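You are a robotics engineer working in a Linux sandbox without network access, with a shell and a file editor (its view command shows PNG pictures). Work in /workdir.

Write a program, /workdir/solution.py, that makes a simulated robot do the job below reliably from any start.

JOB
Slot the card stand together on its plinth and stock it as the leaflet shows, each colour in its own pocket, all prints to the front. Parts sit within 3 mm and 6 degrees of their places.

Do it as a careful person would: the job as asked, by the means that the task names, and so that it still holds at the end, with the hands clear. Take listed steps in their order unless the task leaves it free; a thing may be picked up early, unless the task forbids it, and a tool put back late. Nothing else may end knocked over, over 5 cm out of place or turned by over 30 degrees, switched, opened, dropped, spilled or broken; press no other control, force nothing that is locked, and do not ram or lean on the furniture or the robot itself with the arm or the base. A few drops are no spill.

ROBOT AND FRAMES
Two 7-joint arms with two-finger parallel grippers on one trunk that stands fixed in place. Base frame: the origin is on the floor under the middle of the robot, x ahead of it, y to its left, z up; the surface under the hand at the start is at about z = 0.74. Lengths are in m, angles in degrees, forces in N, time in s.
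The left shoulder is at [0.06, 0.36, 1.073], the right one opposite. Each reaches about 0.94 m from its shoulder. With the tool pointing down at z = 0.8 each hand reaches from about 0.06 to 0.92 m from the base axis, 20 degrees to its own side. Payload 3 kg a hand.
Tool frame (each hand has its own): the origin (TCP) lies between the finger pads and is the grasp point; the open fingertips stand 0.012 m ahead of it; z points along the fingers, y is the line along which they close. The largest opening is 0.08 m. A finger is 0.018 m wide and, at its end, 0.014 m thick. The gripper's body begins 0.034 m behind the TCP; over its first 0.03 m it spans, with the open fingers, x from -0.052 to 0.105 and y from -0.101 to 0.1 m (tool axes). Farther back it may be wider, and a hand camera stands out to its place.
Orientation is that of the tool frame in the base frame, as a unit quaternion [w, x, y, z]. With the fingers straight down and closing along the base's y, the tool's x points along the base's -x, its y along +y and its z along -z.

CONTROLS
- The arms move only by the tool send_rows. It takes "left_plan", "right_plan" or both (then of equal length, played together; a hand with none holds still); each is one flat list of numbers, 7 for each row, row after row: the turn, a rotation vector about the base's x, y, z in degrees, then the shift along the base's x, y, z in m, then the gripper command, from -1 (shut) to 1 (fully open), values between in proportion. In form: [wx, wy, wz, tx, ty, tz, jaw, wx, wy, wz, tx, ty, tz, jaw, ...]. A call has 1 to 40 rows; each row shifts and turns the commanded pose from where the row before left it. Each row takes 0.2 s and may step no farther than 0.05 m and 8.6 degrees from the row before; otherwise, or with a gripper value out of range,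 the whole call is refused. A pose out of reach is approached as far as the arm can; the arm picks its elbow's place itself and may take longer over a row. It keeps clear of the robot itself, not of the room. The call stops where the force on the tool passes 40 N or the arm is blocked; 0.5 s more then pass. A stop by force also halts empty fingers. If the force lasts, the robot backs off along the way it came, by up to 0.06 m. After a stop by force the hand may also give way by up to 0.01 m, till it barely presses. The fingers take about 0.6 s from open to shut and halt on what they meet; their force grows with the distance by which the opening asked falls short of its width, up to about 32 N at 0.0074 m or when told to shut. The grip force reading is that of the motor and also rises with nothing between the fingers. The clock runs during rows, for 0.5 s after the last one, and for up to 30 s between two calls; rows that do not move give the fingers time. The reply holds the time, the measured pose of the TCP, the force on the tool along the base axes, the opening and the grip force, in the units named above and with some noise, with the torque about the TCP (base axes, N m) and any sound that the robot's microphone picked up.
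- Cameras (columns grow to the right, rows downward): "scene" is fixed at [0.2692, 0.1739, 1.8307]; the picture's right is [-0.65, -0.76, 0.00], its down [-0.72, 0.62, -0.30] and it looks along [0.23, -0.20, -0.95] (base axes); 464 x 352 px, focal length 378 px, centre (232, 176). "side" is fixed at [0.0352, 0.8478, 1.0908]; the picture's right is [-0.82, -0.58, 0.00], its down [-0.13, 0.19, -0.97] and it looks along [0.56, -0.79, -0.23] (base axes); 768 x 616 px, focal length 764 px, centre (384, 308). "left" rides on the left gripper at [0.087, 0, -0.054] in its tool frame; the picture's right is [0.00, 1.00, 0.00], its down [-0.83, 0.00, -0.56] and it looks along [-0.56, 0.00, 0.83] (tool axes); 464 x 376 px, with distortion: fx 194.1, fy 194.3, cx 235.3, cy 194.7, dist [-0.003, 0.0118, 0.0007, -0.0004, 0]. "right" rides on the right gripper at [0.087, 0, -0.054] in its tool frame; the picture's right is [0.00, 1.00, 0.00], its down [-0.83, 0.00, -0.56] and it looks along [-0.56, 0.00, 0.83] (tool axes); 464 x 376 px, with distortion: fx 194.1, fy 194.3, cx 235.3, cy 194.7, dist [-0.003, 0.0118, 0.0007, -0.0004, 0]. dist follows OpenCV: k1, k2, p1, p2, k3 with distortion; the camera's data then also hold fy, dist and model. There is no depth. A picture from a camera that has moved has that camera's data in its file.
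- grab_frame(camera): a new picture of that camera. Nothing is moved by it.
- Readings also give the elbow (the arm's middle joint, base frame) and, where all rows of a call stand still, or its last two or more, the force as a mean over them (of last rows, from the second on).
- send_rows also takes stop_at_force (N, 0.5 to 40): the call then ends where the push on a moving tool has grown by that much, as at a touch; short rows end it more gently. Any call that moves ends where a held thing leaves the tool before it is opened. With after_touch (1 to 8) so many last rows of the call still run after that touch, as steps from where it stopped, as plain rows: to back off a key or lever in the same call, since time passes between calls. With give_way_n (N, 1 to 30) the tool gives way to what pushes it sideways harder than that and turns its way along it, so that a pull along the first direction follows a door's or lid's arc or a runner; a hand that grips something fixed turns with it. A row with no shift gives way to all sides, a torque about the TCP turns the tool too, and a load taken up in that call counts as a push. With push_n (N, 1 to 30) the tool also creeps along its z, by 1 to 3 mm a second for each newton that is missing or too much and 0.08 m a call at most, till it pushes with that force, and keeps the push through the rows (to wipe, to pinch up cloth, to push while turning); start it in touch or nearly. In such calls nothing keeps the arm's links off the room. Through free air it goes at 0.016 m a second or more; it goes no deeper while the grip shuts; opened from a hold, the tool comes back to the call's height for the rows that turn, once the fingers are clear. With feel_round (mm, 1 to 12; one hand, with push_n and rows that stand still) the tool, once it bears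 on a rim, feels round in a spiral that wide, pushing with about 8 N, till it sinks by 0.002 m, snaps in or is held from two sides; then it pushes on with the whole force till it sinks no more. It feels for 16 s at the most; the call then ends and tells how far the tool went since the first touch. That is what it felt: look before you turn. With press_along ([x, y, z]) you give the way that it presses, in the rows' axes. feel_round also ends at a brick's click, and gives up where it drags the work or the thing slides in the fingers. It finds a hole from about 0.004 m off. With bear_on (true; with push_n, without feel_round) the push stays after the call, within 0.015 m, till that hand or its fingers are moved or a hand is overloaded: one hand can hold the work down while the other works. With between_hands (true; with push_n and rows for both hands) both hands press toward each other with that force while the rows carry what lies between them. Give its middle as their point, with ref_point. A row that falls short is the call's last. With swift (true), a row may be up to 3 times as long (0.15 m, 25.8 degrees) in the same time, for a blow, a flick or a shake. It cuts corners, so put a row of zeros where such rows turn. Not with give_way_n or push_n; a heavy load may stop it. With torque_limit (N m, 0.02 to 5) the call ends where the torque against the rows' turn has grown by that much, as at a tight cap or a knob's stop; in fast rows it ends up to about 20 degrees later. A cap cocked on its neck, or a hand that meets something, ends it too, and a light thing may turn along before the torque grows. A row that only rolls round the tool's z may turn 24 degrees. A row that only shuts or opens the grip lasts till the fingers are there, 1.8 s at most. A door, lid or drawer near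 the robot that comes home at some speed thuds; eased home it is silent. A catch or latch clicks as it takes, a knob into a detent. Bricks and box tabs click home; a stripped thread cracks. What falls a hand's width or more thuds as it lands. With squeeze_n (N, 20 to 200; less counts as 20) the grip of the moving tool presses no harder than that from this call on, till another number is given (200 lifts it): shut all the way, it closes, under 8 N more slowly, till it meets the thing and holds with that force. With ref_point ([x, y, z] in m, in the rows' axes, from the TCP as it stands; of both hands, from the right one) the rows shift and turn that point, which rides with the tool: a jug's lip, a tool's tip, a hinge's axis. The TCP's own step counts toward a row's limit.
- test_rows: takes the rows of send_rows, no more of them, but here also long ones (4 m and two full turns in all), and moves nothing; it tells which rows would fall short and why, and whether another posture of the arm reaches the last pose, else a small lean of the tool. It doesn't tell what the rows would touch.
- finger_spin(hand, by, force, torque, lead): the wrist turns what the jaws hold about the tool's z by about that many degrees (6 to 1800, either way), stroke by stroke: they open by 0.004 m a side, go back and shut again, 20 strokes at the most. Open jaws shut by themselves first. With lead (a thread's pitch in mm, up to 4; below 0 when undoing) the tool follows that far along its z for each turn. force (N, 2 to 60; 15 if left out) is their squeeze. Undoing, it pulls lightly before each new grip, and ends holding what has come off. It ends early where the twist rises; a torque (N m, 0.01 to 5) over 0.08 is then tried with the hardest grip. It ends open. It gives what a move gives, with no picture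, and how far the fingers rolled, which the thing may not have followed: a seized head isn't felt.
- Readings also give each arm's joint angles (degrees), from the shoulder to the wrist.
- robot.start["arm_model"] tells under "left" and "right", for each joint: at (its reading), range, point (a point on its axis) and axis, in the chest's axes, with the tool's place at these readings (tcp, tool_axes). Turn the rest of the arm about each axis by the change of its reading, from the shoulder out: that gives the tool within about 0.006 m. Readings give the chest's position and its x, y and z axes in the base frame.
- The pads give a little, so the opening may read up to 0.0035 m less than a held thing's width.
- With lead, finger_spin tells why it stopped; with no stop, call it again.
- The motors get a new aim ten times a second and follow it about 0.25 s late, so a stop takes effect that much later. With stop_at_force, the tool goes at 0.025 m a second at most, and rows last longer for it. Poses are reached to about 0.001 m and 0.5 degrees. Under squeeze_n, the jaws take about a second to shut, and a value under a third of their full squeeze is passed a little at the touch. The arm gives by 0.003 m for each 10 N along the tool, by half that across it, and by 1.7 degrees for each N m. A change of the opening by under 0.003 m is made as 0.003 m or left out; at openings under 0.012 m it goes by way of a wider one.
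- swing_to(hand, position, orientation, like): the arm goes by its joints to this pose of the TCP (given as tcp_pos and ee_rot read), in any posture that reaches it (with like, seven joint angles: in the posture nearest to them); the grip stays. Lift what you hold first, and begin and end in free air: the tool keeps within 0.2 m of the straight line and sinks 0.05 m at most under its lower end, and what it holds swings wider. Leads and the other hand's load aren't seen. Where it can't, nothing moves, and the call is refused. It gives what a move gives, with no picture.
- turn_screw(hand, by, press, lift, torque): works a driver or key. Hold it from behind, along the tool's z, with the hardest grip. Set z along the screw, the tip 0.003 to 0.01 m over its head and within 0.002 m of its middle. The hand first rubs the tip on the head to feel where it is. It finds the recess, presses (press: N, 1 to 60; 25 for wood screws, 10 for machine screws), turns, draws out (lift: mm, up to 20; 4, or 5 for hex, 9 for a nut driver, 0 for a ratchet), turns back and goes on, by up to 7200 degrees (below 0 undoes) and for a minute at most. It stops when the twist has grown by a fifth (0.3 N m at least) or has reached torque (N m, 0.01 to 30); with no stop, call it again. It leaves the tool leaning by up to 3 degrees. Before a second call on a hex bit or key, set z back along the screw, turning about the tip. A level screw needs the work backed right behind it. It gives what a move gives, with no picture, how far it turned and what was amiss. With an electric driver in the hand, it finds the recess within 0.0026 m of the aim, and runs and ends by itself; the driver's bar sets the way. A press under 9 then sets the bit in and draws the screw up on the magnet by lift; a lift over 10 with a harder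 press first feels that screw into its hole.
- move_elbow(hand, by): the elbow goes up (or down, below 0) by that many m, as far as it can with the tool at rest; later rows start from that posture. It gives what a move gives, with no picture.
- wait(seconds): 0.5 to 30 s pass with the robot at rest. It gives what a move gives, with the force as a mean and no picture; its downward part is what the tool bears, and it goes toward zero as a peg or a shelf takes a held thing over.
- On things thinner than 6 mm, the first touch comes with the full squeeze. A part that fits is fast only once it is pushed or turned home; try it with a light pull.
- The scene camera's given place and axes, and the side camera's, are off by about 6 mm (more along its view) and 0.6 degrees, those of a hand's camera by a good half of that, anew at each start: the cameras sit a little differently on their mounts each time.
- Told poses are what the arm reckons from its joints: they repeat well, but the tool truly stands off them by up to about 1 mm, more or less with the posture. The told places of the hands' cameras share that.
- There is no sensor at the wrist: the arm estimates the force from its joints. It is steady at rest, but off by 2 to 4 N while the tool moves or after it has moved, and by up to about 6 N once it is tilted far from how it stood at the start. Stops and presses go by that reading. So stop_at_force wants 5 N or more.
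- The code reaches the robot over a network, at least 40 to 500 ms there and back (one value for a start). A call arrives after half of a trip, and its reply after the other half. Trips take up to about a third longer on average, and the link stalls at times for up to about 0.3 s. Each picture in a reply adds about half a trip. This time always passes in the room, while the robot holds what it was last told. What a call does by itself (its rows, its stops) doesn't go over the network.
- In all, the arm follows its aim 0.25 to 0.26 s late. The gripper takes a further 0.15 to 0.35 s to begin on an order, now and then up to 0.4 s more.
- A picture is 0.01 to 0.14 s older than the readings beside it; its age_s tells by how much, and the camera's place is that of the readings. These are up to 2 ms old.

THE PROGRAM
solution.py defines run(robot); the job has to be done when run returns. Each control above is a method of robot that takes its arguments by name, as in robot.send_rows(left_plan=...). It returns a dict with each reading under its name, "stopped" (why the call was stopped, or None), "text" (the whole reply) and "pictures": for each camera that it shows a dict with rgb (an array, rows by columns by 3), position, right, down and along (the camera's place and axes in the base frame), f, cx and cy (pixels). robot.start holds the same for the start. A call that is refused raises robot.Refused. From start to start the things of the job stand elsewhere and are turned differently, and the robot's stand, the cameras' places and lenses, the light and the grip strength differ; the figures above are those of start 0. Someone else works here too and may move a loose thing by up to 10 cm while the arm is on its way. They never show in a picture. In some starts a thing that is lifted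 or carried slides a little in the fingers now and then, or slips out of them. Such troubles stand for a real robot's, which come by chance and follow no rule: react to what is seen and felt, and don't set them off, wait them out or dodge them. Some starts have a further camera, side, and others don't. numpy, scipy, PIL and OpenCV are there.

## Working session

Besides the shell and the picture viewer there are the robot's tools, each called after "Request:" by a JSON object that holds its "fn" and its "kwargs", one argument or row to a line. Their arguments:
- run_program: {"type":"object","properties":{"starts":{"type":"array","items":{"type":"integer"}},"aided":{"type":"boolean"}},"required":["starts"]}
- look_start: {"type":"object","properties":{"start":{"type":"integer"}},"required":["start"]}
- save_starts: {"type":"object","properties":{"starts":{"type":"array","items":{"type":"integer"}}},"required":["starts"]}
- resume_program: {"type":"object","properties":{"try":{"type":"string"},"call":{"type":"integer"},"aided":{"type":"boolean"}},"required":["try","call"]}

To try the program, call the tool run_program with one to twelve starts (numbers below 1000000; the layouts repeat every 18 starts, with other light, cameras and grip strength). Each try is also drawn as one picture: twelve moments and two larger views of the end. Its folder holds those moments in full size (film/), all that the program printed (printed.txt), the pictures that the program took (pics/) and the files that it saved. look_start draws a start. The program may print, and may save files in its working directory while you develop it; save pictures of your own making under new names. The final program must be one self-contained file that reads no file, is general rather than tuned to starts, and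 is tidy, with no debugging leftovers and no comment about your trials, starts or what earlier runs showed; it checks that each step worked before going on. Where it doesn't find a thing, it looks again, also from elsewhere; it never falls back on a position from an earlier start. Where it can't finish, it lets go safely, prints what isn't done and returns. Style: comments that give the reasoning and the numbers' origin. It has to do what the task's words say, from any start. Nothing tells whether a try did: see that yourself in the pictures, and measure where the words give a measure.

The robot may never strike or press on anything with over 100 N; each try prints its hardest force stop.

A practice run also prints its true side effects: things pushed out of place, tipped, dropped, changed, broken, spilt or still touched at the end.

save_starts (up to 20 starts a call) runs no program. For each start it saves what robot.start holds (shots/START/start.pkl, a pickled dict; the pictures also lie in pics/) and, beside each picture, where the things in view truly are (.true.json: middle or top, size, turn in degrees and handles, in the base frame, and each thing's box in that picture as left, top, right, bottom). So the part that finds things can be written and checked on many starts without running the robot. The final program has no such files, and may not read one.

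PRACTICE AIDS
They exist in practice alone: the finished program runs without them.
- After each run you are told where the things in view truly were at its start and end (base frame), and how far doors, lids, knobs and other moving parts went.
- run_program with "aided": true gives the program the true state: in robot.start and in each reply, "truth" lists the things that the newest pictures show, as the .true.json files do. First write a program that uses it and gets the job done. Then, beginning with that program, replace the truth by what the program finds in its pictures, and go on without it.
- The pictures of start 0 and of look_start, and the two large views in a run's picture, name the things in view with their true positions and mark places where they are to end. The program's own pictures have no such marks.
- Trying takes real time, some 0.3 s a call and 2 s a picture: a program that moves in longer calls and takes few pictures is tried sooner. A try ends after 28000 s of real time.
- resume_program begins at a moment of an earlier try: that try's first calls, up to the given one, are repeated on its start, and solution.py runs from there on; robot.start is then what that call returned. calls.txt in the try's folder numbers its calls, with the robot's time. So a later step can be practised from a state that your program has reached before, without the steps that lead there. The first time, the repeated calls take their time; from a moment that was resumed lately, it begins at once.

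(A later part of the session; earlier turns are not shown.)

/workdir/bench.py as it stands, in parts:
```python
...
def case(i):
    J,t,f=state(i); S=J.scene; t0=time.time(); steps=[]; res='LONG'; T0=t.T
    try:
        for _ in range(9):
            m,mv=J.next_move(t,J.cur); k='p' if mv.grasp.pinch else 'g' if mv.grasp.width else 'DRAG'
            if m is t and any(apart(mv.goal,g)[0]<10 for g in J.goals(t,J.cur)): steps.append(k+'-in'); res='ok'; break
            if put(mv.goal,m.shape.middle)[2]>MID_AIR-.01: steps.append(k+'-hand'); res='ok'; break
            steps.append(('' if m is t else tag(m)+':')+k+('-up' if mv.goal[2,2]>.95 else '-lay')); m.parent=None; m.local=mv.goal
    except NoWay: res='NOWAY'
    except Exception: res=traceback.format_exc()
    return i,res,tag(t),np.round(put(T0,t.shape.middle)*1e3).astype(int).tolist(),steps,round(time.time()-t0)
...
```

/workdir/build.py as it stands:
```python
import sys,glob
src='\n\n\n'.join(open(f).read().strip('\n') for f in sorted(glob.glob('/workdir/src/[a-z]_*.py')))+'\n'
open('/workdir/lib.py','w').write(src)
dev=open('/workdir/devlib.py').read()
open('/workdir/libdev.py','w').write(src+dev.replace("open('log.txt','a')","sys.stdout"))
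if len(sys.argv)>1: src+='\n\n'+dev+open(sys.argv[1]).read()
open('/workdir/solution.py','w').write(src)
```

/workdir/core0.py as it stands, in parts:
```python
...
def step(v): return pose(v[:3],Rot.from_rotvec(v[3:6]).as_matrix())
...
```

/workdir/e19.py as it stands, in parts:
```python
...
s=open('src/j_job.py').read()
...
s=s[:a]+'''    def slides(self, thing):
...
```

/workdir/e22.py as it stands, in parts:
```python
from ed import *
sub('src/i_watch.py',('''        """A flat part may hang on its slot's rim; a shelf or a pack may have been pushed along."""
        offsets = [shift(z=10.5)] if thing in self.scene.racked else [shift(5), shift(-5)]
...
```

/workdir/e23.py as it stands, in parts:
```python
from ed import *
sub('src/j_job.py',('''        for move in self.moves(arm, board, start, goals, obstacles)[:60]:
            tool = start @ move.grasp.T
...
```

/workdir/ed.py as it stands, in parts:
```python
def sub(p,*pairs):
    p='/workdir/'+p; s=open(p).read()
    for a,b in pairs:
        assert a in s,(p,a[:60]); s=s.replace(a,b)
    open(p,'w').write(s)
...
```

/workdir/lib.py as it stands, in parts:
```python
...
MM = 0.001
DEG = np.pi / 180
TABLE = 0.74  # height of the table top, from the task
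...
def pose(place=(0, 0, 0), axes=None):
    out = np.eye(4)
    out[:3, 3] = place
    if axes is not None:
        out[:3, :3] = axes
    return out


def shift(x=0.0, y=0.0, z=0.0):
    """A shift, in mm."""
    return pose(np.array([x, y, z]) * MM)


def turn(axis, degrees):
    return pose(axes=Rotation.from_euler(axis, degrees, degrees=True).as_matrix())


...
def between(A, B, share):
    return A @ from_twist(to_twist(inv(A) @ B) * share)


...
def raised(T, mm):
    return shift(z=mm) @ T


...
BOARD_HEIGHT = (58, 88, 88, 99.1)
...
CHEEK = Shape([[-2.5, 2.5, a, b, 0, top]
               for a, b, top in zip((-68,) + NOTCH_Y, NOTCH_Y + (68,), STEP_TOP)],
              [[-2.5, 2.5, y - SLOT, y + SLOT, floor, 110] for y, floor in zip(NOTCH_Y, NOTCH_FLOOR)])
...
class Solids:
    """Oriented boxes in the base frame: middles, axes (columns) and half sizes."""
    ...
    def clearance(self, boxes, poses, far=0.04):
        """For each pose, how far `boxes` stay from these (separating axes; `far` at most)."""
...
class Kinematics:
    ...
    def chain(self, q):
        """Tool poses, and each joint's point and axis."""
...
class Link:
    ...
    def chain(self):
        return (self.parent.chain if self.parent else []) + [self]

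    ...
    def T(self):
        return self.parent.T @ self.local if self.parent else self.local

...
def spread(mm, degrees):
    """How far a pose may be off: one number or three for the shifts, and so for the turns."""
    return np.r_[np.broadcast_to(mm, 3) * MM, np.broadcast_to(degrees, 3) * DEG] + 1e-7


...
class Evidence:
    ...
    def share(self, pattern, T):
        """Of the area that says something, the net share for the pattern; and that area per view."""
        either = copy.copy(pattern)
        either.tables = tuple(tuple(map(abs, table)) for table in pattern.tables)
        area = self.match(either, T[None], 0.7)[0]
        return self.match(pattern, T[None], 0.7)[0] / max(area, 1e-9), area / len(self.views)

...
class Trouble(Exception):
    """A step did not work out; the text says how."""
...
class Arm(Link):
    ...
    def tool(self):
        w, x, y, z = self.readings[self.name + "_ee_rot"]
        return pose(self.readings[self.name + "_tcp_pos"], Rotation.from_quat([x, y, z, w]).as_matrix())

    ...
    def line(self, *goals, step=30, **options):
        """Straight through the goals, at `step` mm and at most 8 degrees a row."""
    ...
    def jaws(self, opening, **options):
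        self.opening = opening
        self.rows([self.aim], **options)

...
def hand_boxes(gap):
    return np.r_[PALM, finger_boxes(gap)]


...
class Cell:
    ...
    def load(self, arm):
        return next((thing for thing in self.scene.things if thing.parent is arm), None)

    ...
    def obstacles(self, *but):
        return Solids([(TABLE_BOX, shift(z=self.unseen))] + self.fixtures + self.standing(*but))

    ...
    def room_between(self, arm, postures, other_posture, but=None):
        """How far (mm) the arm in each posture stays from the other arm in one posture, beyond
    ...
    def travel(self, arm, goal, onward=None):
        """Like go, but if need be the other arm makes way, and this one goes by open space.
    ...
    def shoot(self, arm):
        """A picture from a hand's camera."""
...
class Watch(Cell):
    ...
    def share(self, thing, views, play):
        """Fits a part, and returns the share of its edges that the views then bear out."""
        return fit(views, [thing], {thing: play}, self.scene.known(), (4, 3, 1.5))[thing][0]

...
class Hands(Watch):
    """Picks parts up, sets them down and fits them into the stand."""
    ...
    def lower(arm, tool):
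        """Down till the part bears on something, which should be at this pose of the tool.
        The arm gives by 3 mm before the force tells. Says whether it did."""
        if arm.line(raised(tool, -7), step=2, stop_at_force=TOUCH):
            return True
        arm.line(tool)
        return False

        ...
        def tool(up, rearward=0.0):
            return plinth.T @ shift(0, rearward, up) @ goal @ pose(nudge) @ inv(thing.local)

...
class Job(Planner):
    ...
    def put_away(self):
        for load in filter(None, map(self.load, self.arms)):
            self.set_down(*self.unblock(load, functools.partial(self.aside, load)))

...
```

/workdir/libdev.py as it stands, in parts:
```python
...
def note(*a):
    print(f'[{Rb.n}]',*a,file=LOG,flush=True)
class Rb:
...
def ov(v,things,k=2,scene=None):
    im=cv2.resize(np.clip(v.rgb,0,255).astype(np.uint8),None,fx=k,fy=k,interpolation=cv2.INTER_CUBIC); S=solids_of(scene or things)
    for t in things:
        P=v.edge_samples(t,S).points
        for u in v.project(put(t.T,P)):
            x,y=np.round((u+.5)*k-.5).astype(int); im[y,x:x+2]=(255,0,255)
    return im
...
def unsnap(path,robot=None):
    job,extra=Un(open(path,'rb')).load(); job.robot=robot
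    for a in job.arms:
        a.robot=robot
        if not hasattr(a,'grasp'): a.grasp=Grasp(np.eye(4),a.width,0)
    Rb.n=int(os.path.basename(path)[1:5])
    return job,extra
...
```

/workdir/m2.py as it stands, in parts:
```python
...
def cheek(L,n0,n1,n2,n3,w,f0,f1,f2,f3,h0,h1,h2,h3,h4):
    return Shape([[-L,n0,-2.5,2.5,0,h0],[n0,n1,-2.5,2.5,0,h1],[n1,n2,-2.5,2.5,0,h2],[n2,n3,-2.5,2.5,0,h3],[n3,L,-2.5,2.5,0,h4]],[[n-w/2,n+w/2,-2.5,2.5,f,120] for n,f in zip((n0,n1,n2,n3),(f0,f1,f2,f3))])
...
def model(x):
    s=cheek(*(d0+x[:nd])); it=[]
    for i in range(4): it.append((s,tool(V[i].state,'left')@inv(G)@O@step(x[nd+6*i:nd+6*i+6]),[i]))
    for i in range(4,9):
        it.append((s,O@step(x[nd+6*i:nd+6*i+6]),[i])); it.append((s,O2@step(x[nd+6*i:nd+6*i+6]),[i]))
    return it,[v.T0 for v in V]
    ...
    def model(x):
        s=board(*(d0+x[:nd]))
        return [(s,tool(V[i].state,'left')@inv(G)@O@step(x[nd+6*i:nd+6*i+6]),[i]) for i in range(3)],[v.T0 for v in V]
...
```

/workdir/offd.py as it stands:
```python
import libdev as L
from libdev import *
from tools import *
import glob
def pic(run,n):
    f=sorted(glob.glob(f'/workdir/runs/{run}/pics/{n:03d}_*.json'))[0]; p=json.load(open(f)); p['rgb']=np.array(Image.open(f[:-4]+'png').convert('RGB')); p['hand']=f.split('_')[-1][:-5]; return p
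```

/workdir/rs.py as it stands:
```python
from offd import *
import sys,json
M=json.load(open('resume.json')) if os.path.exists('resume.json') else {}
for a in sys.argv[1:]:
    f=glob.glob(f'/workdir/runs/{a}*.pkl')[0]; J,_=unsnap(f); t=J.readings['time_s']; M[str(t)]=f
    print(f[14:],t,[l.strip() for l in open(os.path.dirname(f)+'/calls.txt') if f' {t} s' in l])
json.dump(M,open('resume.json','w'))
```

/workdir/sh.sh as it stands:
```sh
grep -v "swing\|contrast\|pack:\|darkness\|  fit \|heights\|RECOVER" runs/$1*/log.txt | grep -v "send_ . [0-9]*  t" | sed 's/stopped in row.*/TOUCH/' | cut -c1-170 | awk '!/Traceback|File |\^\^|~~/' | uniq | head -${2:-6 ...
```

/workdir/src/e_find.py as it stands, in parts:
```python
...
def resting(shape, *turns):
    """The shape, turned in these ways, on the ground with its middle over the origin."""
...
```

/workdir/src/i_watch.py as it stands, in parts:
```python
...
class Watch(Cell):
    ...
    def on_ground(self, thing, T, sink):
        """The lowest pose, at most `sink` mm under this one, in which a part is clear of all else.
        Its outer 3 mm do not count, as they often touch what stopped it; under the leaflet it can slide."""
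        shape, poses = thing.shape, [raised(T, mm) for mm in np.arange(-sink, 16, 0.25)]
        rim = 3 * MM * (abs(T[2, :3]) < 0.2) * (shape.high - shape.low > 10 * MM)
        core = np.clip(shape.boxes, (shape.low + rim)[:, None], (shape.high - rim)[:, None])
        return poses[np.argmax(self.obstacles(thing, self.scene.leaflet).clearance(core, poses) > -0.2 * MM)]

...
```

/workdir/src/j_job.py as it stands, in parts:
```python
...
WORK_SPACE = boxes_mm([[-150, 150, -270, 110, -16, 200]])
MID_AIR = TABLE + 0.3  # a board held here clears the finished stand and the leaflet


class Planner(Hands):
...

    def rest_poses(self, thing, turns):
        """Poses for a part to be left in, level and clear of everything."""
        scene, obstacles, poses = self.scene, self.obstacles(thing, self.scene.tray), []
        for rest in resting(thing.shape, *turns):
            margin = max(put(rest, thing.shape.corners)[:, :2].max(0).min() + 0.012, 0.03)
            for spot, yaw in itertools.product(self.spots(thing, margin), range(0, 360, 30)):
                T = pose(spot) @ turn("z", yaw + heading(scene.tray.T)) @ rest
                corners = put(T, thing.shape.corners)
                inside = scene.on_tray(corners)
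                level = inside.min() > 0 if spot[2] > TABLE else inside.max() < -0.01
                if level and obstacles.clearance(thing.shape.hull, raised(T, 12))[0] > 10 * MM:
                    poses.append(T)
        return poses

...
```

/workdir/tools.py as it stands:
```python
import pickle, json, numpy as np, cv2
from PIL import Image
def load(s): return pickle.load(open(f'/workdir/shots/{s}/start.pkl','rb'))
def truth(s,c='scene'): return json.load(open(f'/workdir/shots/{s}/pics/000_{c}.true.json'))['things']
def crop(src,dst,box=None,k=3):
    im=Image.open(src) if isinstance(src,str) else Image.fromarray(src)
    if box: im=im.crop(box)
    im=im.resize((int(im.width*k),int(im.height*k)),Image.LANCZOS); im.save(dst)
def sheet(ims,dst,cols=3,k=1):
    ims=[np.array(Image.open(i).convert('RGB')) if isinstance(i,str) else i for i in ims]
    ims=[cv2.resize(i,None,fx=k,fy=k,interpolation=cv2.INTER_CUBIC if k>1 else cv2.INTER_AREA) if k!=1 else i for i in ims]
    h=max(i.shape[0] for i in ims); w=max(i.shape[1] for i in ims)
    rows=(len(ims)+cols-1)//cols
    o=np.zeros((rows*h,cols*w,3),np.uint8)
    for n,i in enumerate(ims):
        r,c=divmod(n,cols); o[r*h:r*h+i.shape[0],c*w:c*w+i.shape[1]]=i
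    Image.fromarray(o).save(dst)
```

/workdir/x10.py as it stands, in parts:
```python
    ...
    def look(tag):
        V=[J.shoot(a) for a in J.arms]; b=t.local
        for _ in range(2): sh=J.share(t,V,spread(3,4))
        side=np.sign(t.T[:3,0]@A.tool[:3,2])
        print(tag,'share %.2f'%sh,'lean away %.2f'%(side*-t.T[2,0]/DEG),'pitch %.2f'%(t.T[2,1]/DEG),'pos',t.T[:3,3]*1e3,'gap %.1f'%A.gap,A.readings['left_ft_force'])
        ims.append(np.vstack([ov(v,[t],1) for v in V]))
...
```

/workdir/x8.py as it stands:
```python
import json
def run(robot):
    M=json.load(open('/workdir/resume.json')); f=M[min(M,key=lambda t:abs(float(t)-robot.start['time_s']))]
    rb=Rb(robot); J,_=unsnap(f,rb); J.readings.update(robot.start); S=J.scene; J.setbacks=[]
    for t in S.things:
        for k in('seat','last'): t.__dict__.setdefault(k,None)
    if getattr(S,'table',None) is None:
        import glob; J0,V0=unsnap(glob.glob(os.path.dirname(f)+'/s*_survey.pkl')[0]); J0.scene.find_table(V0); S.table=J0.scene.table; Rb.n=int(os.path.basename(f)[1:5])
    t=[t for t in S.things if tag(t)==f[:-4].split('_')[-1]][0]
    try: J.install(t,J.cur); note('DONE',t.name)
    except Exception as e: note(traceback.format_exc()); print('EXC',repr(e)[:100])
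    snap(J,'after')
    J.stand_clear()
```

Request:
{"fn": "resume_program", "kwargs": {
  "try": "043_start85",
  "call": 254
}}

```text
start 85: the program ran to its end; ended at 473 s after 2 calls; force stops 0; side effects: none; picture: runs/048_start85/film.png
truly, at the start (base frame, m): card stand plinth middle [0.516, 0.065, 0.748], turned -90.0 degrees; price sign middle [0.387, 0.319, 0.77], turned -77.0 degrees; low cross board middle [0.431, 0.329, 0.777], turned -77.0 degrees; cross board middle [0.475, 0.339, 0.792], turned -77.0 degrees; cross board middle [0.519, 0.349, 0.792], turned -77.0 degrees; tall cross board middle [0.563, 0.359, 0.797], turned -77.0 degrees; stepped cheek middle [0.607, 0.369, 0.802], turned -77.0 degrees; stepped cheek middle [0.65, 0.378, 0.802], turned -77.0 degrees; pocket shelf middle [0.304, -0.164, 0.774], turned -97.0 degrees; pocket shelf middle [0.404, -0.21, 0.778], turned -90.0 degrees; pocket shelf middle [0.463, -0.21, 0.778], turned -90.0 degrees; note card pack middle [0.598, -0.399, 0.752], turned -133.0 degrees; note card pack middle [0.701, -0.143, 0.768], turned -89.0 degrees; note card pack middle [0.522, -0.266, 0.798], turned -90.0 degrees; note card pack middle [0.733, -0.25, 0.79], turned 60.0 degrees; note card pack middle [0.578, -0.154, 0.798], turned -90.0 degrees
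truly, at the end (base frame, m): card stand plinth middle [0.516, 0.065, 0.748], turned -90.0 degrees; price sign middle [0.387, 0.319, 0.77], turned -77.0 degrees; low cross board middle [0.431, 0.329, 0.777], turned -77.0 degrees; cross board middle [0.475, 0.339, 0.792], turned -77.0 degrees; cross board middle [0.519, 0.349, 0.792], turned -77.0 degrees; tall cross board middle [0.563, 0.359, 0.797], turned -77.0 degrees; stepped cheek middle [0.527, -0.005, 0.799], turned 0.0 degrees; stepped cheek middle [0.791, 0.439, 0.742], turned -138.0 degrees; pocket shelf middle [0.304, -0.164, 0.774], turned -97.0 degrees; pocket shelf middle [0.404, -0.21, 0.778], turned -90.0 degrees; pocket shelf middle [0.463, -0.21, 0.778], turned -90.0 degrees; note card pack middle [0.598, -0.399, 0.752], turned -133.0 degrees; note card pack middle [0.701, -0.143, 0.768], turned -89.0 degrees; note card pack middle [0.522, -0.266, 0.798], turned -90.0 degrees; note card pack middle [0.733, -0.25, 0.79], turned 60.0 degrees; note card pack middle [0.578, -0.154, 0.798], turned -90.0 degrees
[('stopped', None), ('stops so far', '1, the hardest at 86 N')] time_s: 471.9
left_tcp_pos: [0.7629, 0.4517, 0.9009]
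left_ee_rot: [0.223, 0.481, 0.838, -0.13]
left_ft_force: [0.6, -2.6, 0.0]
left_moment: [0.33, 0.04, -0.13]
left_finger_gap: 0.0576
left_grip_force: 0.1
left_joint angles: [-15.1, 36.3, 3.5, 95.2, 38.3, 45.8, -98.8]
left_elbow: [0.3059, 0.421, 1.279]
right_tcp_pos: [0.6304, 0.2657, 0.9093]
right_ee_rot: [-0.164, 0.826, 0.299, 0.449]
right_ft_force: [1.5, 0.3, -0.6]
right_moment: [0.49, 0.23, 0.24]
right_finger_gap: 0.0801
right_grip_force: 0.1
right_joint angles: [61.8, 57.8, -20.4, 82.3, -2.9, -14.0, -157.0]
right_elbow: [0.231, -0.102, 1.176]
chest position: [-0.0002, -0.0002, 1.073]
chest axes: [[1.0, 0.0, 0.0], [0.0, 1.0, 0.0], [0.0, 0.0, 1.0]]
stops so far: 1, the hardest at 86 N
start share 0.23 lean away 1.40 pitch -0.06 pos [799.69 406.38 741.13] gap 57.6 [0.6, -2.6, 0.0]
```

```bash
cd /workdir && cat > t96.py <<'EOF'
from offd import *
J,_=unsnap(glob.glob('/workdir/runs/043_start85/s0256_adv*')[0]); A=J.left; t=J.scene.cheeks[1]
q0=A.joints; q1=np.array([-15.1, 36.3, 3.5, 95.2, 38.3, 45.8, -98.8])*DEG
print(q0/DEG, q1/DEG, t.T[:3,3], t.parent)
P=q0+(q1-q0)*np.linspace(0,1,11)[:,None]; T=A.model.chain(P)[0]
print(T[:,:3,3].T*1e3)
print(Solids([(t.shape.boxes,t.T)]).clearance(hand_boxes(57),T,.1)/MM)
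print(J.obstacles(t).clearance(hand_boxes(57),T,.1)/MM)
print(J.room_between(A,P,J.right.joints))
EOF
python t96.py; ls runs/048_start85 runs/048_start85/film | head -30
```

```text
[ -19.6   38.9    5.4  102.    69.9   50.4 -128.7] [-15.1  36.3   3.5  95.2  38.3  45.8 -98.8] [0.8  0.4  0.74] None
[[732.85 734.92 737.18 739.64 742.29 745.15 748.22 751.48 754.95 758.61 762.47]
 [430.57 431.81 433.3  435.02 436.93 439.02 441.25 443.6  446.05 448.55 451.09]
 [851.3  854.98 858.88 863.03 867.43 872.12 877.1  882.39 888.01 893.97 900.28]]
[38.69 39.2  39.55 39.95 40.38 42.24 45.26 48.71 52.43 56.38 60.53]
[ 44.55  52.26  60.3   68.67  77.42  86.55  93.37 100.   100.   100.   100.  ]
[29.68 32.54 35.9  39.47 40.   40.   40.   40.   40.   40.   40.  ]
runs/048_start85:
calls.txt
film
film.png
log.txt
pics
printed.txt
solution.py

runs/048_start85/film:
00_470s.png
01_470s.png
02_470s.png
03_470s.png
04_470s.png
05_470s.png
06_473s.png
07_473s.png
08_473s.png
09_473s.png
10_473s.png
11_473s.png
```

```bash
cd /workdir && cat > exp.py <<'EOF'
print([ (k,v) for k,v in robot.start.items() if 'stop' in k], robot.start.get('text','')[:330])
look('start')
EOF
```

```text
(no output)
```

Request:
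{"fn": "resume_program", "kwargs": {
  "try": "043_start85",
  "call": 252
}}

```text
start 85: the program ran to its end; ended at 473 s after 2 calls; force stops 0; side effects: none; picture: runs/049_start85/film.png
truly, at the start (base frame, m): card stand plinth middle [0.516, 0.065, 0.748], turned -90.0 degrees; price sign middle [0.387, 0.319, 0.77], turned -77.0 degrees; low cross board middle [0.431, 0.329, 0.777], turned -77.0 degrees; cross board middle [0.475, 0.339, 0.792], turned -77.0 degrees; cross board middle [0.519, 0.349, 0.792], turned -77.0 degrees; tall cross board middle [0.563, 0.359, 0.797], turned -77.0 degrees; stepped cheek middle [0.607, 0.369, 0.802], turned -77.0 degrees; stepped cheek middle [0.65, 0.378, 0.802], turned -77.0 degrees; pocket shelf middle [0.304, -0.164, 0.774], turned -97.0 degrees; pocket shelf middle [0.404, -0.21, 0.778], turned -90.0 degrees; pocket shelf middle [0.463, -0.21, 0.778], turned -90.0 degrees; note card pack middle [0.598, -0.399, 0.752], turned -133.0 degrees; note card pack middle [0.701, -0.143, 0.768], turned -89.0 degrees; note card pack middle [0.522, -0.266, 0.798], turned -90.0 degrees; note card pack middle [0.733, -0.25, 0.79], turned 60.0 degrees; note card pack middle [0.578, -0.154, 0.798], turned -90.0 degrees
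truly, at the end (base frame, m): card stand plinth middle [0.516, 0.065, 0.748], turned -90.0 degrees; price sign middle [0.387, 0.319, 0.77], turned -77.0 degrees; low cross board middle [0.431, 0.329, 0.777], turned -77.0 degrees; cross board middle [0.475, 0.339, 0.792], turned -77.0 degrees; cross board middle [0.519, 0.349, 0.792], turned -77.0 degrees; tall cross board middle [0.563, 0.359, 0.797], turned -77.0 degrees; stepped cheek middle [0.527, -0.005, 0.799], turned 0.0 degrees; stepped cheek middle [0.827, 0.355, 0.742], turned -150.0 degrees; pocket shelf middle [0.304, -0.164, 0.774], turned -97.0 degrees; pocket shelf middle [0.404, -0.21, 0.778], turned -90.0 degrees; pocket shelf middle [0.463, -0.21, 0.778], turned -90.0 degrees; note card pack middle [0.598, -0.399, 0.752], turned -133.0 degrees; note card pack middle [0.701, -0.143, 0.768], turned -89.0 degrees; note card pack middle [0.522, -0.266, 0.798], turned -90.0 degrees; note card pack middle [0.733, -0.25, 0.79], turned 60.0 degrees; note card pack middle [0.578, -0.154, 0.798], turned -90.0 degrees
[('stopped', None)] time_s: 472.3
left_tcp_pos: [0.7555, 0.3934, 0.8185]
left_ee_rot: [0.376, 0.45, 0.78, -0.218]
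left_ft_force: [2.3, -3.0, -1.1]
left_mean force: [2.27, -3.1, -1.12]
left_moment: [0.22, 0.09, 0.06]
left_finger_gap: 0.057
left_grip_force: 0.0
left_joint angles: [-16.4, 44.6, 6.8, 97.4, 71.8, 46.4, -128.5]
left_elbow: [0.3319, 0.430
start share 0.53 lean away 0.93 pitch -0.14 pos [799.51 404.17 740.14] gap 57.0 [2.3, -3.0, -1.1]
```

Request:
{"fn": "resume_program", "kwargs": {
  "try": "044_start85",
  "call": 253
}}

```text
start 85: the program ran to its end; ended at 474 s after 2 calls; force stops 0; side effects: none; picture: runs/050_start85/film.png
truly, at the start (base frame, m): card stand plinth middle [0.516, 0.065, 0.748], turned -90.0 degrees; price sign middle [0.387, 0.319, 0.77], turned -77.0 degrees; low cross board middle [0.431, 0.329, 0.777], turned -77.0 degrees; cross board middle [0.475, 0.339, 0.792], turned -77.0 degrees; cross board middle [0.519, 0.349, 0.792], turned -77.0 degrees; tall cross board middle [0.563, 0.359, 0.797], turned -77.0 degrees; stepped cheek middle [0.607, 0.369, 0.802], turned -77.0 degrees; stepped cheek middle [0.65, 0.378, 0.802], turned -77.0 degrees; pocket shelf middle [0.304, -0.164, 0.774], turned -97.0 degrees; pocket shelf middle [0.404, -0.21, 0.778], turned -90.0 degrees; pocket shelf middle [0.463, -0.21, 0.778], turned -90.0 degrees; note card pack middle [0.598, -0.399, 0.752], turned -133.0 degrees; note card pack middle [0.701, -0.143, 0.768], turned -89.0 degrees; note card pack middle [0.522, -0.266, 0.798], turned -90.0 degrees; note card pack middle [0.733, -0.25, 0.79], turned 60.0 degrees; note card pack middle [0.578, -0.154, 0.798], turned -90.0 degrees
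truly, at the end (base frame, m): card stand plinth middle [0.516, 0.065, 0.748], turned -90.0 degrees; price sign middle [0.387, 0.319, 0.77], turned -77.0 degrees; low cross board middle [0.431, 0.329, 0.777], turned -77.0 degrees; cross board middle [0.475, 0.339, 0.792], turned -77.0 degrees; cross board middle [0.519, 0.349, 0.792], turned -77.0 degrees; tall cross board middle [0.563, 0.359, 0.797], turned -77.0 degrees; stepped cheek middle [0.527, -0.005, 0.799], turned 0.0 degrees; stepped cheek middle [0.827, 0.355, 0.742], turned -150.0 degrees; pocket shelf middle [0.304, -0.164, 0.774], turned -97.0 degrees; pocket shelf middle [0.404, -0.21, 0.778], turned -90.0 degrees; pocket shelf middle [0.463, -0.21, 0.778], turned -90.0 degrees; note card pack middle [0.598, -0.399, 0.752], turned -133.0 degrees; note card pack middle [0.701, -0.143, 0.768], turned -89.0 degrees; note card pack middle [0.522, -0.266, 0.798], turned -90.0 degrees; note card pack middle [0.733, -0.25, 0.79], turned 60.0 degrees; note card pack middle [0.578, -0.154, 0.798], turned -90.0 degrees
[('stopped', None)] time_s: 473.7
left_tcp_pos: [0.7333, 0.4305, 0.8521]
left_ee_rot: [0.376, 0.449, 0.781, -0.218]
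left_ft_force: [3.7, -4.1, -1.7]
left_moment: [0.28, 0.12, -0.26]
left_finger_gap: 0.057
left_grip_force: 0.1
left_joint angles: [-19.3, 38.7, 5.2, 102.1, 69.8, 50.1, -128.3]
left_elbow: [0.3089, 0.44, 1.268]
right_tcp_pos: [0.6305, 0
start share 0.48 lean away 2.99 pitch 0.27 pos [799.33 404.2  739.8 ] gap 57.0 [3.7, -4.1, -1.7]
```

```bash
cd /workdir && cat > x10.py <<'EOF'
import json,glob
def run(robot):
    rb=Rb(robot); J,_=unsnap(glob.glob('/workdir/runs/043_start85/s0256_adv*')[0],rb); J.readings.update(robot.start); S=J.scene
    for a in J.arms: a.aim=a.tool; a.opening=round(a.gap)
    A=J.left; A.opening=0; t=S.cheeks[1]; ims=[]; T0=t.local; A0=A.aim; rng=np.random.default_rng(1)
    def look(tag,show=True):
        V=[J.shoot(a) for a in J.arms]; b=t.local
        for _ in range(2): sh=J.share(t,V,spread(3,4))
        side=np.sign(t.T[:3,0]@A.tool[:3,2]); lean=side*-t.T[2,0]/DEG
        note(tag,'share %.2f'%sh,'lean away %.2f'%lean,'pitch %.2f'%(t.T[2,1]/DEG),'pos',t.T[:3,3]*1e3,'gap %.1f'%A.gap,A.readings['left_ft_force'])
        ims.append(np.vstack([ov(v,[t],1) for v in V])); return round(lean,1) if sh>.8 else None
    try:
        exec(open('/workdir/exp.py').read(),{**globals(),**locals()})
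    except Exception as e: print(traceback.format_exc()[-400:])
    cv2.imwrite('/workdir/v/a.png',np.hstack(ims[-4:])[...,::-1])
EOF
cat > exp.py <<'EOF'
for k in range(12):
    r=[look('start')]
    A.line(raised(A.aim,-1.5)); A.jaws(0,squeeze_n=20)
    for g in (49,52,55):
        A.jaws(g); r.append(look('open'))
    print(k,r)
    if r[-1] is None or abs(r[-1])>1.8: break
    A.line(A0); A.jaws(0,squeeze_n=200)
    A.line(raised(A0,20),pose([*rng.normal(size=2)*.0005,.02])@A0); J.lower(A,raised(A.aim,-20))
EOF
python build.py x10.py
```

```text
(no output)
```

Request:
{"fn": "resume_program", "kwargs": {
  "try": "043_start85",
  "call": 251
}}

```text
start 85: the program ran to its end; ended at 481 s after 13 calls; force stops 0; side effects: none; picture: runs/051_start85/film.png
truly, at the start (base frame, m): card stand plinth middle [0.516, 0.065, 0.748], turned -90.0 degrees; price sign middle [0.387, 0.319, 0.77], turned -77.0 degrees; low cross board middle [0.431, 0.329, 0.777], turned -77.0 degrees; cross board middle [0.475, 0.339, 0.792], turned -77.0 degrees; cross board middle [0.519, 0.349, 0.792], turned -77.0 degrees; tall cross board middle [0.563, 0.359, 0.797], turned -77.0 degrees; stepped cheek middle [0.607, 0.369, 0.802], turned -77.0 degrees; stepped cheek middle [0.65, 0.378, 0.802], turned -77.0 degrees; pocket shelf middle [0.304, -0.164, 0.774], turned -97.0 degrees; pocket shelf middle [0.404, -0.21, 0.778], turned -90.0 degrees; pocket shelf middle [0.463, -0.21, 0.778], turned -90.0 degrees; note card pack middle [0.598, -0.399, 0.752], turned -133.0 degrees; note card pack middle [0.701, -0.143, 0.768], turned -89.0 degrees; note card pack middle [0.522, -0.266, 0.798], turned -90.0 degrees; note card pack middle [0.733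, -0.25, 0.79], turned 60.0 degrees; note card pack middle [0.578, -0.154, 0.798], turned -90.0 degrees
truly, at the end (base frame, m): card stand plinth middle [0.516, 0.065, 0.748], turned -90.0 degrees; price sign middle [0.387, 0.319, 0.77], turned -77.0 degrees; low cross board middle [0.431, 0.329, 0.777], turned -77.0 degrees; cross board middle [0.475, 0.339, 0.792], turned -77.0 degrees; cross board middle [0.519, 0.349, 0.792], turned -77.0 degrees; tall cross board middle [0.563, 0.359, 0.797], turned -77.0 degrees; stepped cheek middle [0.527, -0.005, 0.799], turned 0.0 degrees; stepped cheek middle [0.827, 0.356, 0.742], turned -150.0 degrees; pocket shelf middle [0.304, -0.164, 0.774], turned -97.0 degrees; pocket shelf middle [0.404, -0.21, 0.778], turned -90.0 degrees; pocket shelf middle [0.463, -0.21, 0.778], turned -90.0 degrees; note card pack middle [0.598, -0.399, 0.752], turned -133.0 degrees; note card pack middle [0.701, -0.143, 0.768], turned -89.0 degrees; note card pack middle [0.522, -0.266, 0.798], turned -90.0 degrees; note card pack middle [0.733, -0.25, 0.79], turned 60.0 degrees; note card pack middle [0.578, -0.154, 0.798], turned -90.0 degrees
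0 [np.float64(-0.2), None, None, None]
```

```bash
cd /workdir && grep -n "def resting" -A14 src/e_find.py && cat > e24.py <<'EOF'
from ed import sub
sub('src/j_job.py',
('''        for rest in resting(thing.shape, *turns):
            margin''','''        for rest in resting(thing.shape, *turns):
            if thing.shape is CHEEK and rest[2, 2] > 0.9:
                poses += self.leaning(thing)
                continue
            margin'''),
('''    def rest_poses(self, thing, turns):''','''    def leaning(self, cheek):
        """A cheek topples from a tilt of 3 degrees, and the jolt of being let go can give it that.
        In these poses it stands on the rack, with its rear post leaning on the end of a board
        (under the rounded corner); a finger can then pass between the boards to its third step."""
        poses = [board.T @ turn("z", end) @ shift(101 + (height - 6) * np.tan(LEAN * DEG), 0, 0.4)
                 @ turn("y", -LEAN) @ turn("z", way) @ shift(y=-59)
                 for board, height in zip(self.scene.boards, BOARD_HEIGHT) if board.parent is self.scene.rack
                 for end in (0, 180) for way in (0, 180)]
        return [T for T in poses if self.obstacles(cheek).clearance(cheek.shape.boxes, raised(T, 8))[0] > 0]

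    def rest_poses(self, thing, turns):'''),
('''MID_AIR = TABLE + 0.3  # a board held here clears the finished stand and the leaflet
''','''MID_AIR = TABLE + 0.3  # a board held here clears the finished stand and the leaflet
LEAN = 9               # degrees; three times what a cheek needs to keep leaning one way
'''))
sub('src/i_watch.py',
('''        Its outer 3 mm do not count, as they often touch what stopped it; under the leaflet it can slide."""''',
'''        Its outer 3 mm do not count, as they often touch what stopped it; under the leaflet it can slide,
        and upright it may lean on the boards."""'''),
('''        return poses[np.argmax(self.obstacles(thing, self.scene.leaflet).clearance(core, poses) > -0.2 * MM)]''',
'''        ground = self.obstacles(thing, self.scene.leaflet, *self.scene.boards * int(T[2, 2] > 0.95))
        return poses[np.argmax(ground.clearance(core, poses) > -0.2 * MM)]'''))
EOF
python e24.py && python build.py x8.py && python rs.py 043_start85/s0229_adv && sed -i "s/('-up' if mv.goal\[2,2\]>.95/('-up' if mv.goal[2,2]>.95/" bench.py && timeout 550 python bench.py cheek "range(16)"
```

```text
198:def resting(shape, *turns):
199-    """The shape, turned in these ways, on the ground with its middle over the origin."""
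200-    out = []
201-    for T in turns:
202-        corners = put(T, shape.corners)
203-        out.append(pose(-np.r_[put(T, shape.middle)[:2], corners[:, 2].min()]) @ T)
204-    return out
205-
206-
207-class Scene:
208-    """All things of the job, with their poses as far as they are known."""
209-
210-    REGION = ((0.2, 0.92), (-0.66, 0.62))  # the table within the arms' reach
211-
212-    def __init__(self):
043_start85/s0229_adv_cheek2.pkl 431.3 ['226 431.3 s send_rows']
0 ok cheek2 [637, 285, 750] ['p-lay', 'p-up', 'g-in'] 4
1 ok cheek1 [669, -35, 760] ['p-up', 'g-in'] 1
2 ok cheek1 [544, 106, 759] ['p-in'] 0
3 ok cheek2 [641, 313, 750] ['DRAG-lay', 'p-up', 'g-in'] 3
4 ok cheek2 [621, 244, 750] ['p-lay', 'p-up', 'g-in'] 3
5 ok cheek2 [543, 124, 758] ['p-lay', 'p-up', 'g-in'] 3
6 ok cheek2 [651, 232, 752] ['p-lay', 'p-up', 'g-in'] 3
7 ok cheek2 [607, 167, 759] ['p-lay', 'p-up', 'g-in'] 3
8 ok cheek2 [410, 48, 758] ['p-lay', 'p-up', 'g-in'] 3
9 ok cheek1 [568, -92, 760] ['p-in'] 0
10 ok cheek1 [486, 62, 759] ['p-lay', 'p-up', 'g-in'] 3
11 ok cheek2 [705, 128, 751] ['p-lay', 'p-up', 'g-in'] 2
12 ok cheek1 [511, -22, 759] ['p-up', 'g-in'] 1
13 ok cheek2 [645, 84, 760] ['p-lay', 'p-up', 'g-in'] 2
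14 ok cheek1 [491, 74, 759] ['p-up', 'g-in'] 1
15 ok cheek1 [547, 67, 759] ['p-up', 'g-in'] 1
SUM Counter({'ok': 16}) mean s 2.0 max 4
```

Request:
{"fn": "resume_program", "kwargs": {
  "try": "043_start85",
  "call": 226
}}

```text
start 85: the program ran to its end; ended at 505 s after 49 calls; force stops 0; side effects: none; picture: runs/052_start85/film.png
truly, at the start (base frame, m): card stand plinth middle [0.516, 0.065, 0.748], turned -90.0 degrees; price sign middle [0.387, 0.319, 0.77], turned -77.0 degrees; low cross board middle [0.431, 0.329, 0.777], turned -77.0 degrees; cross board middle [0.475, 0.339, 0.792], turned -77.0 degrees; cross board middle [0.519, 0.349, 0.792], turned -77.0 degrees; tall cross board middle [0.563, 0.359, 0.797], turned -77.0 degrees; stepped cheek middle [0.607, 0.369, 0.802], turned -77.0 degrees; stepped cheek middle [0.65, 0.378, 0.802], turned -77.0 degrees; pocket shelf middle [0.304, -0.164, 0.774], turned -97.0 degrees; pocket shelf middle [0.404, -0.21, 0.778], turned -90.0 degrees; pocket shelf middle [0.463, -0.21, 0.778], turned -90.0 degrees; note card pack middle [0.598, -0.399, 0.752], turned -133.0 degrees; note card pack middle [0.701, -0.143, 0.768], turned -89.0 degrees; note card pack middle [0.522, -0.266, 0.798], turned -90.0 degrees; note card pack middle [0.733, -0.25, 0.79], turned 60.0 degrees; note card pack middle [0.578, -0.154, 0.798], turned -90.0 degrees
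truly, at the end (base frame, m): card stand plinth middle [0.516, 0.065, 0.748], turned -90.0 degrees; price sign middle [0.387, 0.319, 0.77], turned -77.0 degrees; low cross board middle [0.431, 0.329, 0.777], turned -77.0 degrees; cross board middle [0.475, 0.339, 0.792], turned -77.0 degrees; cross board middle [0.519, 0.349, 0.792], turned -77.0 degrees; tall cross board middle [0.563, 0.359, 0.797], turned -77.0 degrees; stepped cheek middle [0.527, -0.005, 0.799], turned 0.0 degrees; stepped cheek middle [0.526, 0.135, 0.799], turned 0.0 degrees; pocket shelf middle [0.304, -0.164, 0.774], turned -97.0 degrees; pocket shelf middle [0.404, -0.21, 0.778], turned -90.0 degrees; pocket shelf middle [0.463, -0.21, 0.778], turned -90.0 degrees; note card pack middle [0.598, -0.399, 0.752], turned -133.0 degrees; note card pack middle [0.701, -0.143, 0.768], turned -89.0 degrees; note card pack middle [0.522, -0.266, 0.798], turned -90.0 degrees; note card pack middle [0.733, -0.25, 0.79], turned 60.0 degrees; note card pack middle [0.578, -0.154, 0.798], turned -90.0 degrees
```

```bash
cd /workdir && d=$(ls -d runs/* | tail -1); echo $d; bash sh.sh ${d#runs/} 40; grep "fit [0-9] cheek 2" $d/log.txt | cut -c1-110 | head -30
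```

```text
runs/052_start85
[229] ADVANCE cheek 2
[229]   inspect cheek 2 left
[234]   SEARCH cheek 2
[241]    FIND cheek 2 True (array([650.4 , 378.3 , 803.53]), array([-0.,  0.,  1.]))
[247]   pick cheek 2 left cost 0.6 w 5 open 23 at [ 0.  36.  85.3] dir [ 0.  0. -1.] lean [ 0. -0. -1.]
[252]    send_ l 9 {'stop_at_force': 9} t 468.8 [658.  344.1 834. ] F [-0.1, 0.6, 0.4] gap 23.3 
[253]    send_ l 1 {'squeeze_n': 200} t 470.1 [658.  344.1 834.1] F [-0.1, 0.7, 0.4] gap 5.1 
[264]    REL cheek 2 [-0.87  0.52 32.77  0.7   0.03  0.07] eye [127.36  51.75 239.06]
[266]    send_ l 3 {'stop_at_force': 9} t 486.8 [560.8 136.9 849.9] F [1.4, -0.3, 1.5] gap 5.1 
[268]    REL cheek 2 [-0.82 -0.49 19.37  0.4  -0.1   0.08] eye [127.2   51.84 239.04]
[270]    send_ l 13 {'stop_at_force': 9} t 491.8 [561.9 136.2 831.4] F [-0.3, 0.4, 1.6] gap 5.1 TOUCH
[274]    REL cheek 2 [ 0.05  0.24 -0.01  0.01  0.04 -0.16] eye [127.02  51.75 238.84]
[274] DONE cheek 2
[234]     fit 2 cheek 2:0.03/275 | cheek 2[ 0.   -0.68  0.29 -0.58  0.   -0.  ]
[241]     fit 3 cheek 2:0.92/230 | cheek 2[ 0.55  1.52 -2.61  0.05 -0.61  0.22]
[241]     fit 3 cheek 2:0.92/226 | cheek 2[ 0.01 -0.   -0.01  0.   -0.01  0.  ]
[241]     fit 3 cheek 2:0.93/190 | cheek 2[-0.05  0.1   0.    0.   -0.   -0.01]
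[241]     fit 3 cheek 2:0.92/233 | cheek 2[ 0. -0. -0.  0.  0.  0.]
[247]     fit 2 cheek 2:0.99/217 | cheek 2[ 0.61 -0.57 -0.    0.    0.    0.06]
[247]     fit 2 cheek 2:0.99/218 | cheek 2[-0.05  0.02 -0.08  0.02  0.03 -0.01]
[247]     fit 2 cheek 2:0.99/218 | cheek 2[-0. -0. -0.  0.  0.  0.]
[247]     fit 2 cheek 2:0.99/218 | cheek 2[-0. -0. -0.  0.  0.  0.]
[249]     fit 1 cheek 2:1.00/110 | cheek 2[-0.3   0.5   0.   -0.    0.   -0.14]
[249]     fit 3 cheek 2:0.99/328 | cheek 2[-0.25  0.09 -0.    0.    0.   -0.1 ]
```

```bash
cd /workdir && cat > x11.py <<'EOF'
# dev only: lets go of chosen parts in mid-air, to practise the recovery
import json
CFG=json.load(open('/workdir/drop.json'))
_ap=Hands.approach; TODO={}
def ap(s,arm,before,tool):
    t=s.load(arm)
    if t is not None and TODO.get(t.name):
        mode=TODO[t.name].pop(0)
        if mode=='away':
            note('FORCED put_away',t.name); s.put_away(); raise Trouble('forced put away')
        u=RNG.random()**1.5; g=between(arm.aim,before,u); g[2,3]=max(arm.aim[2,3]+RNG.uniform(.03,.1),before[2,3])
        g=g@turn('x',RNG.normal()*7)@turn('y',RNG.normal()*7)
        for up in (0,30,60):
            try: s.travel(arm,raised(g,up)); break
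            except NoWay: pass
        note('FORCED drop',t.name,round(u,2),arm.tool[:3,3]); arm.jaws(min(arm.gap+12,80)); arm.jaws(0)
        raise Trouble('the held thing left the tool')
    return _ap(s,arm,before,tool)
Hands.approach=ap
def run(robot):
    global RNG
    t0=time.time(); RNG=np.random.default_rng(int(abs(robot.start['left_tcp_pos'][1]*1e4))+int(robot.start['pictures']['left']['rgb'].sum())+CFG['seed'])
    for names,n,mode in CFG['drops']:
        for k in RNG.permutation(names)[:n]: TODO.setdefault(str(k),[]).append(mode)
    note('PLAN',TODO)
    st=Job.steps
    def steps(s):
        for x in st(s):
            if CFG['until'] and CFG['until'] in x[0].name: note('FINISHED'); raise Trouble('the test is over')
            yield x
    Job.steps=steps
    try: _run(Rb(robot))
    except Exception as e: note(traceback.format_exc()); print('EXC',repr(e)[:100])
    note('END',time.time()-t0)
EOF
sed -i '1a _run=run' x11.py; sed -n 205,232p src/e_find.py; cat smoke.py
```

```text
class Scene:
    """All things of the job, with their poses as far as they are known."""

    REGION = ((0.2, 0.92), (-0.66, 0.62))  # the table within the arms' reach

    def __init__(self):
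        self.plinth = Thing("plinth", PLINTH, "wood")
        self.leaflet = Thing("leaflet", LEAFLET, "white")
        self.rack, self.tray = Thing("rack", RACK, "brown"), Thing("tray", TRAY, "brown")
        self.cheeks = [Thing(f"cheek {i + 1}", CHEEK, "wood") for i in range(2)]
        self.boards = [Thing(f"board {i + 1}", shape, colour)
                       for i, (shape, colour) in enumerate(zip(BOARDS, ("teal", "white", "white", "teal")))]
        self.sign = Thing("price sign", SIGN, "dark")
        self.shelves = [Thing(f"shelf {i + 1}", SHELF, "wood") for i in range(3)]
        self.packs = [Thing(f"{colour} pack", PACK, colour) for colour in PACK_COLOURS]
        self.racked = [self.sign, *self.boards, *self.cheeks]  # as the rack holds them
        self.things = [self.plinth, self.leaflet, self.rack, self.tray, *self.racked, *self.shelves, *self.packs]
        self.table = None  # its outline

    def known(self, *but):
        return [thing for thing in self.things if thing.local is not None and thing not in but]

    def family(self, thing):
        """The thing and all that rides on it."""
        return [part for part in self.known() if thing in part.chain]

# kinematic dry run: ideal robot, ideal sight; exercises travel, planner and the job's control flow
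from offd import *
import sys,time
OUT=[]; L.note=lambda *a:OUT.append(' '.join(map(str,a))); L.snap=lambda *a:None
class Dry:
    class Refused(Exception): pass
    def __init__(s,n): s.start=load(n); s.n=0
    def st(s,a,T,q):
        x,y,z,w=Rotation.from_matrix(T[:3,:3]).as_quat(); h=a.name; s.n+=1
        return {h+'_tcp_pos':T[:3,3],h+'_ee_rot':[w,x,y,z],h+'_joint angles':q/DEG,h+'_finger_gap':max(a.opening,a.grasp.width if a.opening==0 else 0)*MM,'stopped':None}
    def send_rows(s,left_plan=None,right_plan=None,**k):
        touch=0; a=s.J.left if left_plan else s.J.right; T=a.aim
        q,re=a.model.solve(T,a.joints); r=s.st(a,T,q[0]); a.aim=T
        if touch: r['stopped']='as much as was asked'
        if re[0]<0: r['out of reach']=1; OUT.append('OUT OF REACH')
        return r
    def swing_to(s,hand,position,orientation,like):
        a=getattr(s.J,hand); w,x,y,z=orientation
        return s.st(a,pose(position,Rotation.from_quat([x,y,z,w]).as_matrix()),np.array(like)*DEG)
Hands.lower=staticmethod(lambda arm,tool:arm.line(tool) or True)
class V0:
    def __init__(s,arm): s.eye=put(arm.tool,CAMERA[:3,3]); s.stand=Link(np.eye(4))
L.fit=lambda views,shown,free,scene,reaches=0:{t:(1,100) for t in shown}
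Cell.shoot=lambda s,arm:V0(arm); Scene.read_print=lambda s,p,V:setattr(p,'read',p.read or p.T[2,1]<.5); Scene.colour_fits=lambda *a:True; Scene.orient=lambda *a:None
for n in eval(sys.argv[1]) if len(sys.argv)>1 else [0]:
    R=Dry(n); J=R.J=Job(R); S=J.scene; t0=time.time(); OUT.clear(); P=pickle.load(open(f'/workdir/data/s{n}.pkl','rb'))
    try:
        J.unseen=270; J.sweep(0)
        for t in S.things: t.local=P.get(t.name)
        for t in S.racked: t.attach(S.rack)
        for p in S.packs:
            if p.T[2,2]<-.9: p.local=p.local@turn('y',180)
        J.unseen=0; J.stock=[S.packs[i] for i in (0,2,4,1,3,5)]
        for st in J.steps(): J.install(*st); J.done.append(st)
        J.check_stand(); assert not J.unseated(); J.stand_clear()
        res='ok'
    except Trouble as e: res='FAIL '+str(e)
    print(n,res,R.n,'calls',[o.split()[1] for o in OUT if 'SETDOWN' in o],[o[8:60] for o in OUT if 'TROUBLE' in o or 'OUT OF' in o][:4],round(time.time()-t0),flush=True)
    open(f'/workdir/v/smoke{n}.txt','w').write('\n'.join(OUT))
```

```bash
cd /workdir && echo '{"seed":0,"until":"pack","drops":[[["cheek 1","cheek 2"],2,"drop"],[["board 1","board 2","board 3","board 4"],1,"drop"],[["price sign"],1,"drop"]]}' > drop.json && python build.py x11.py && python smoke.py "[0]"
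```

```text
0 ok 399 calls [] [] 58
```

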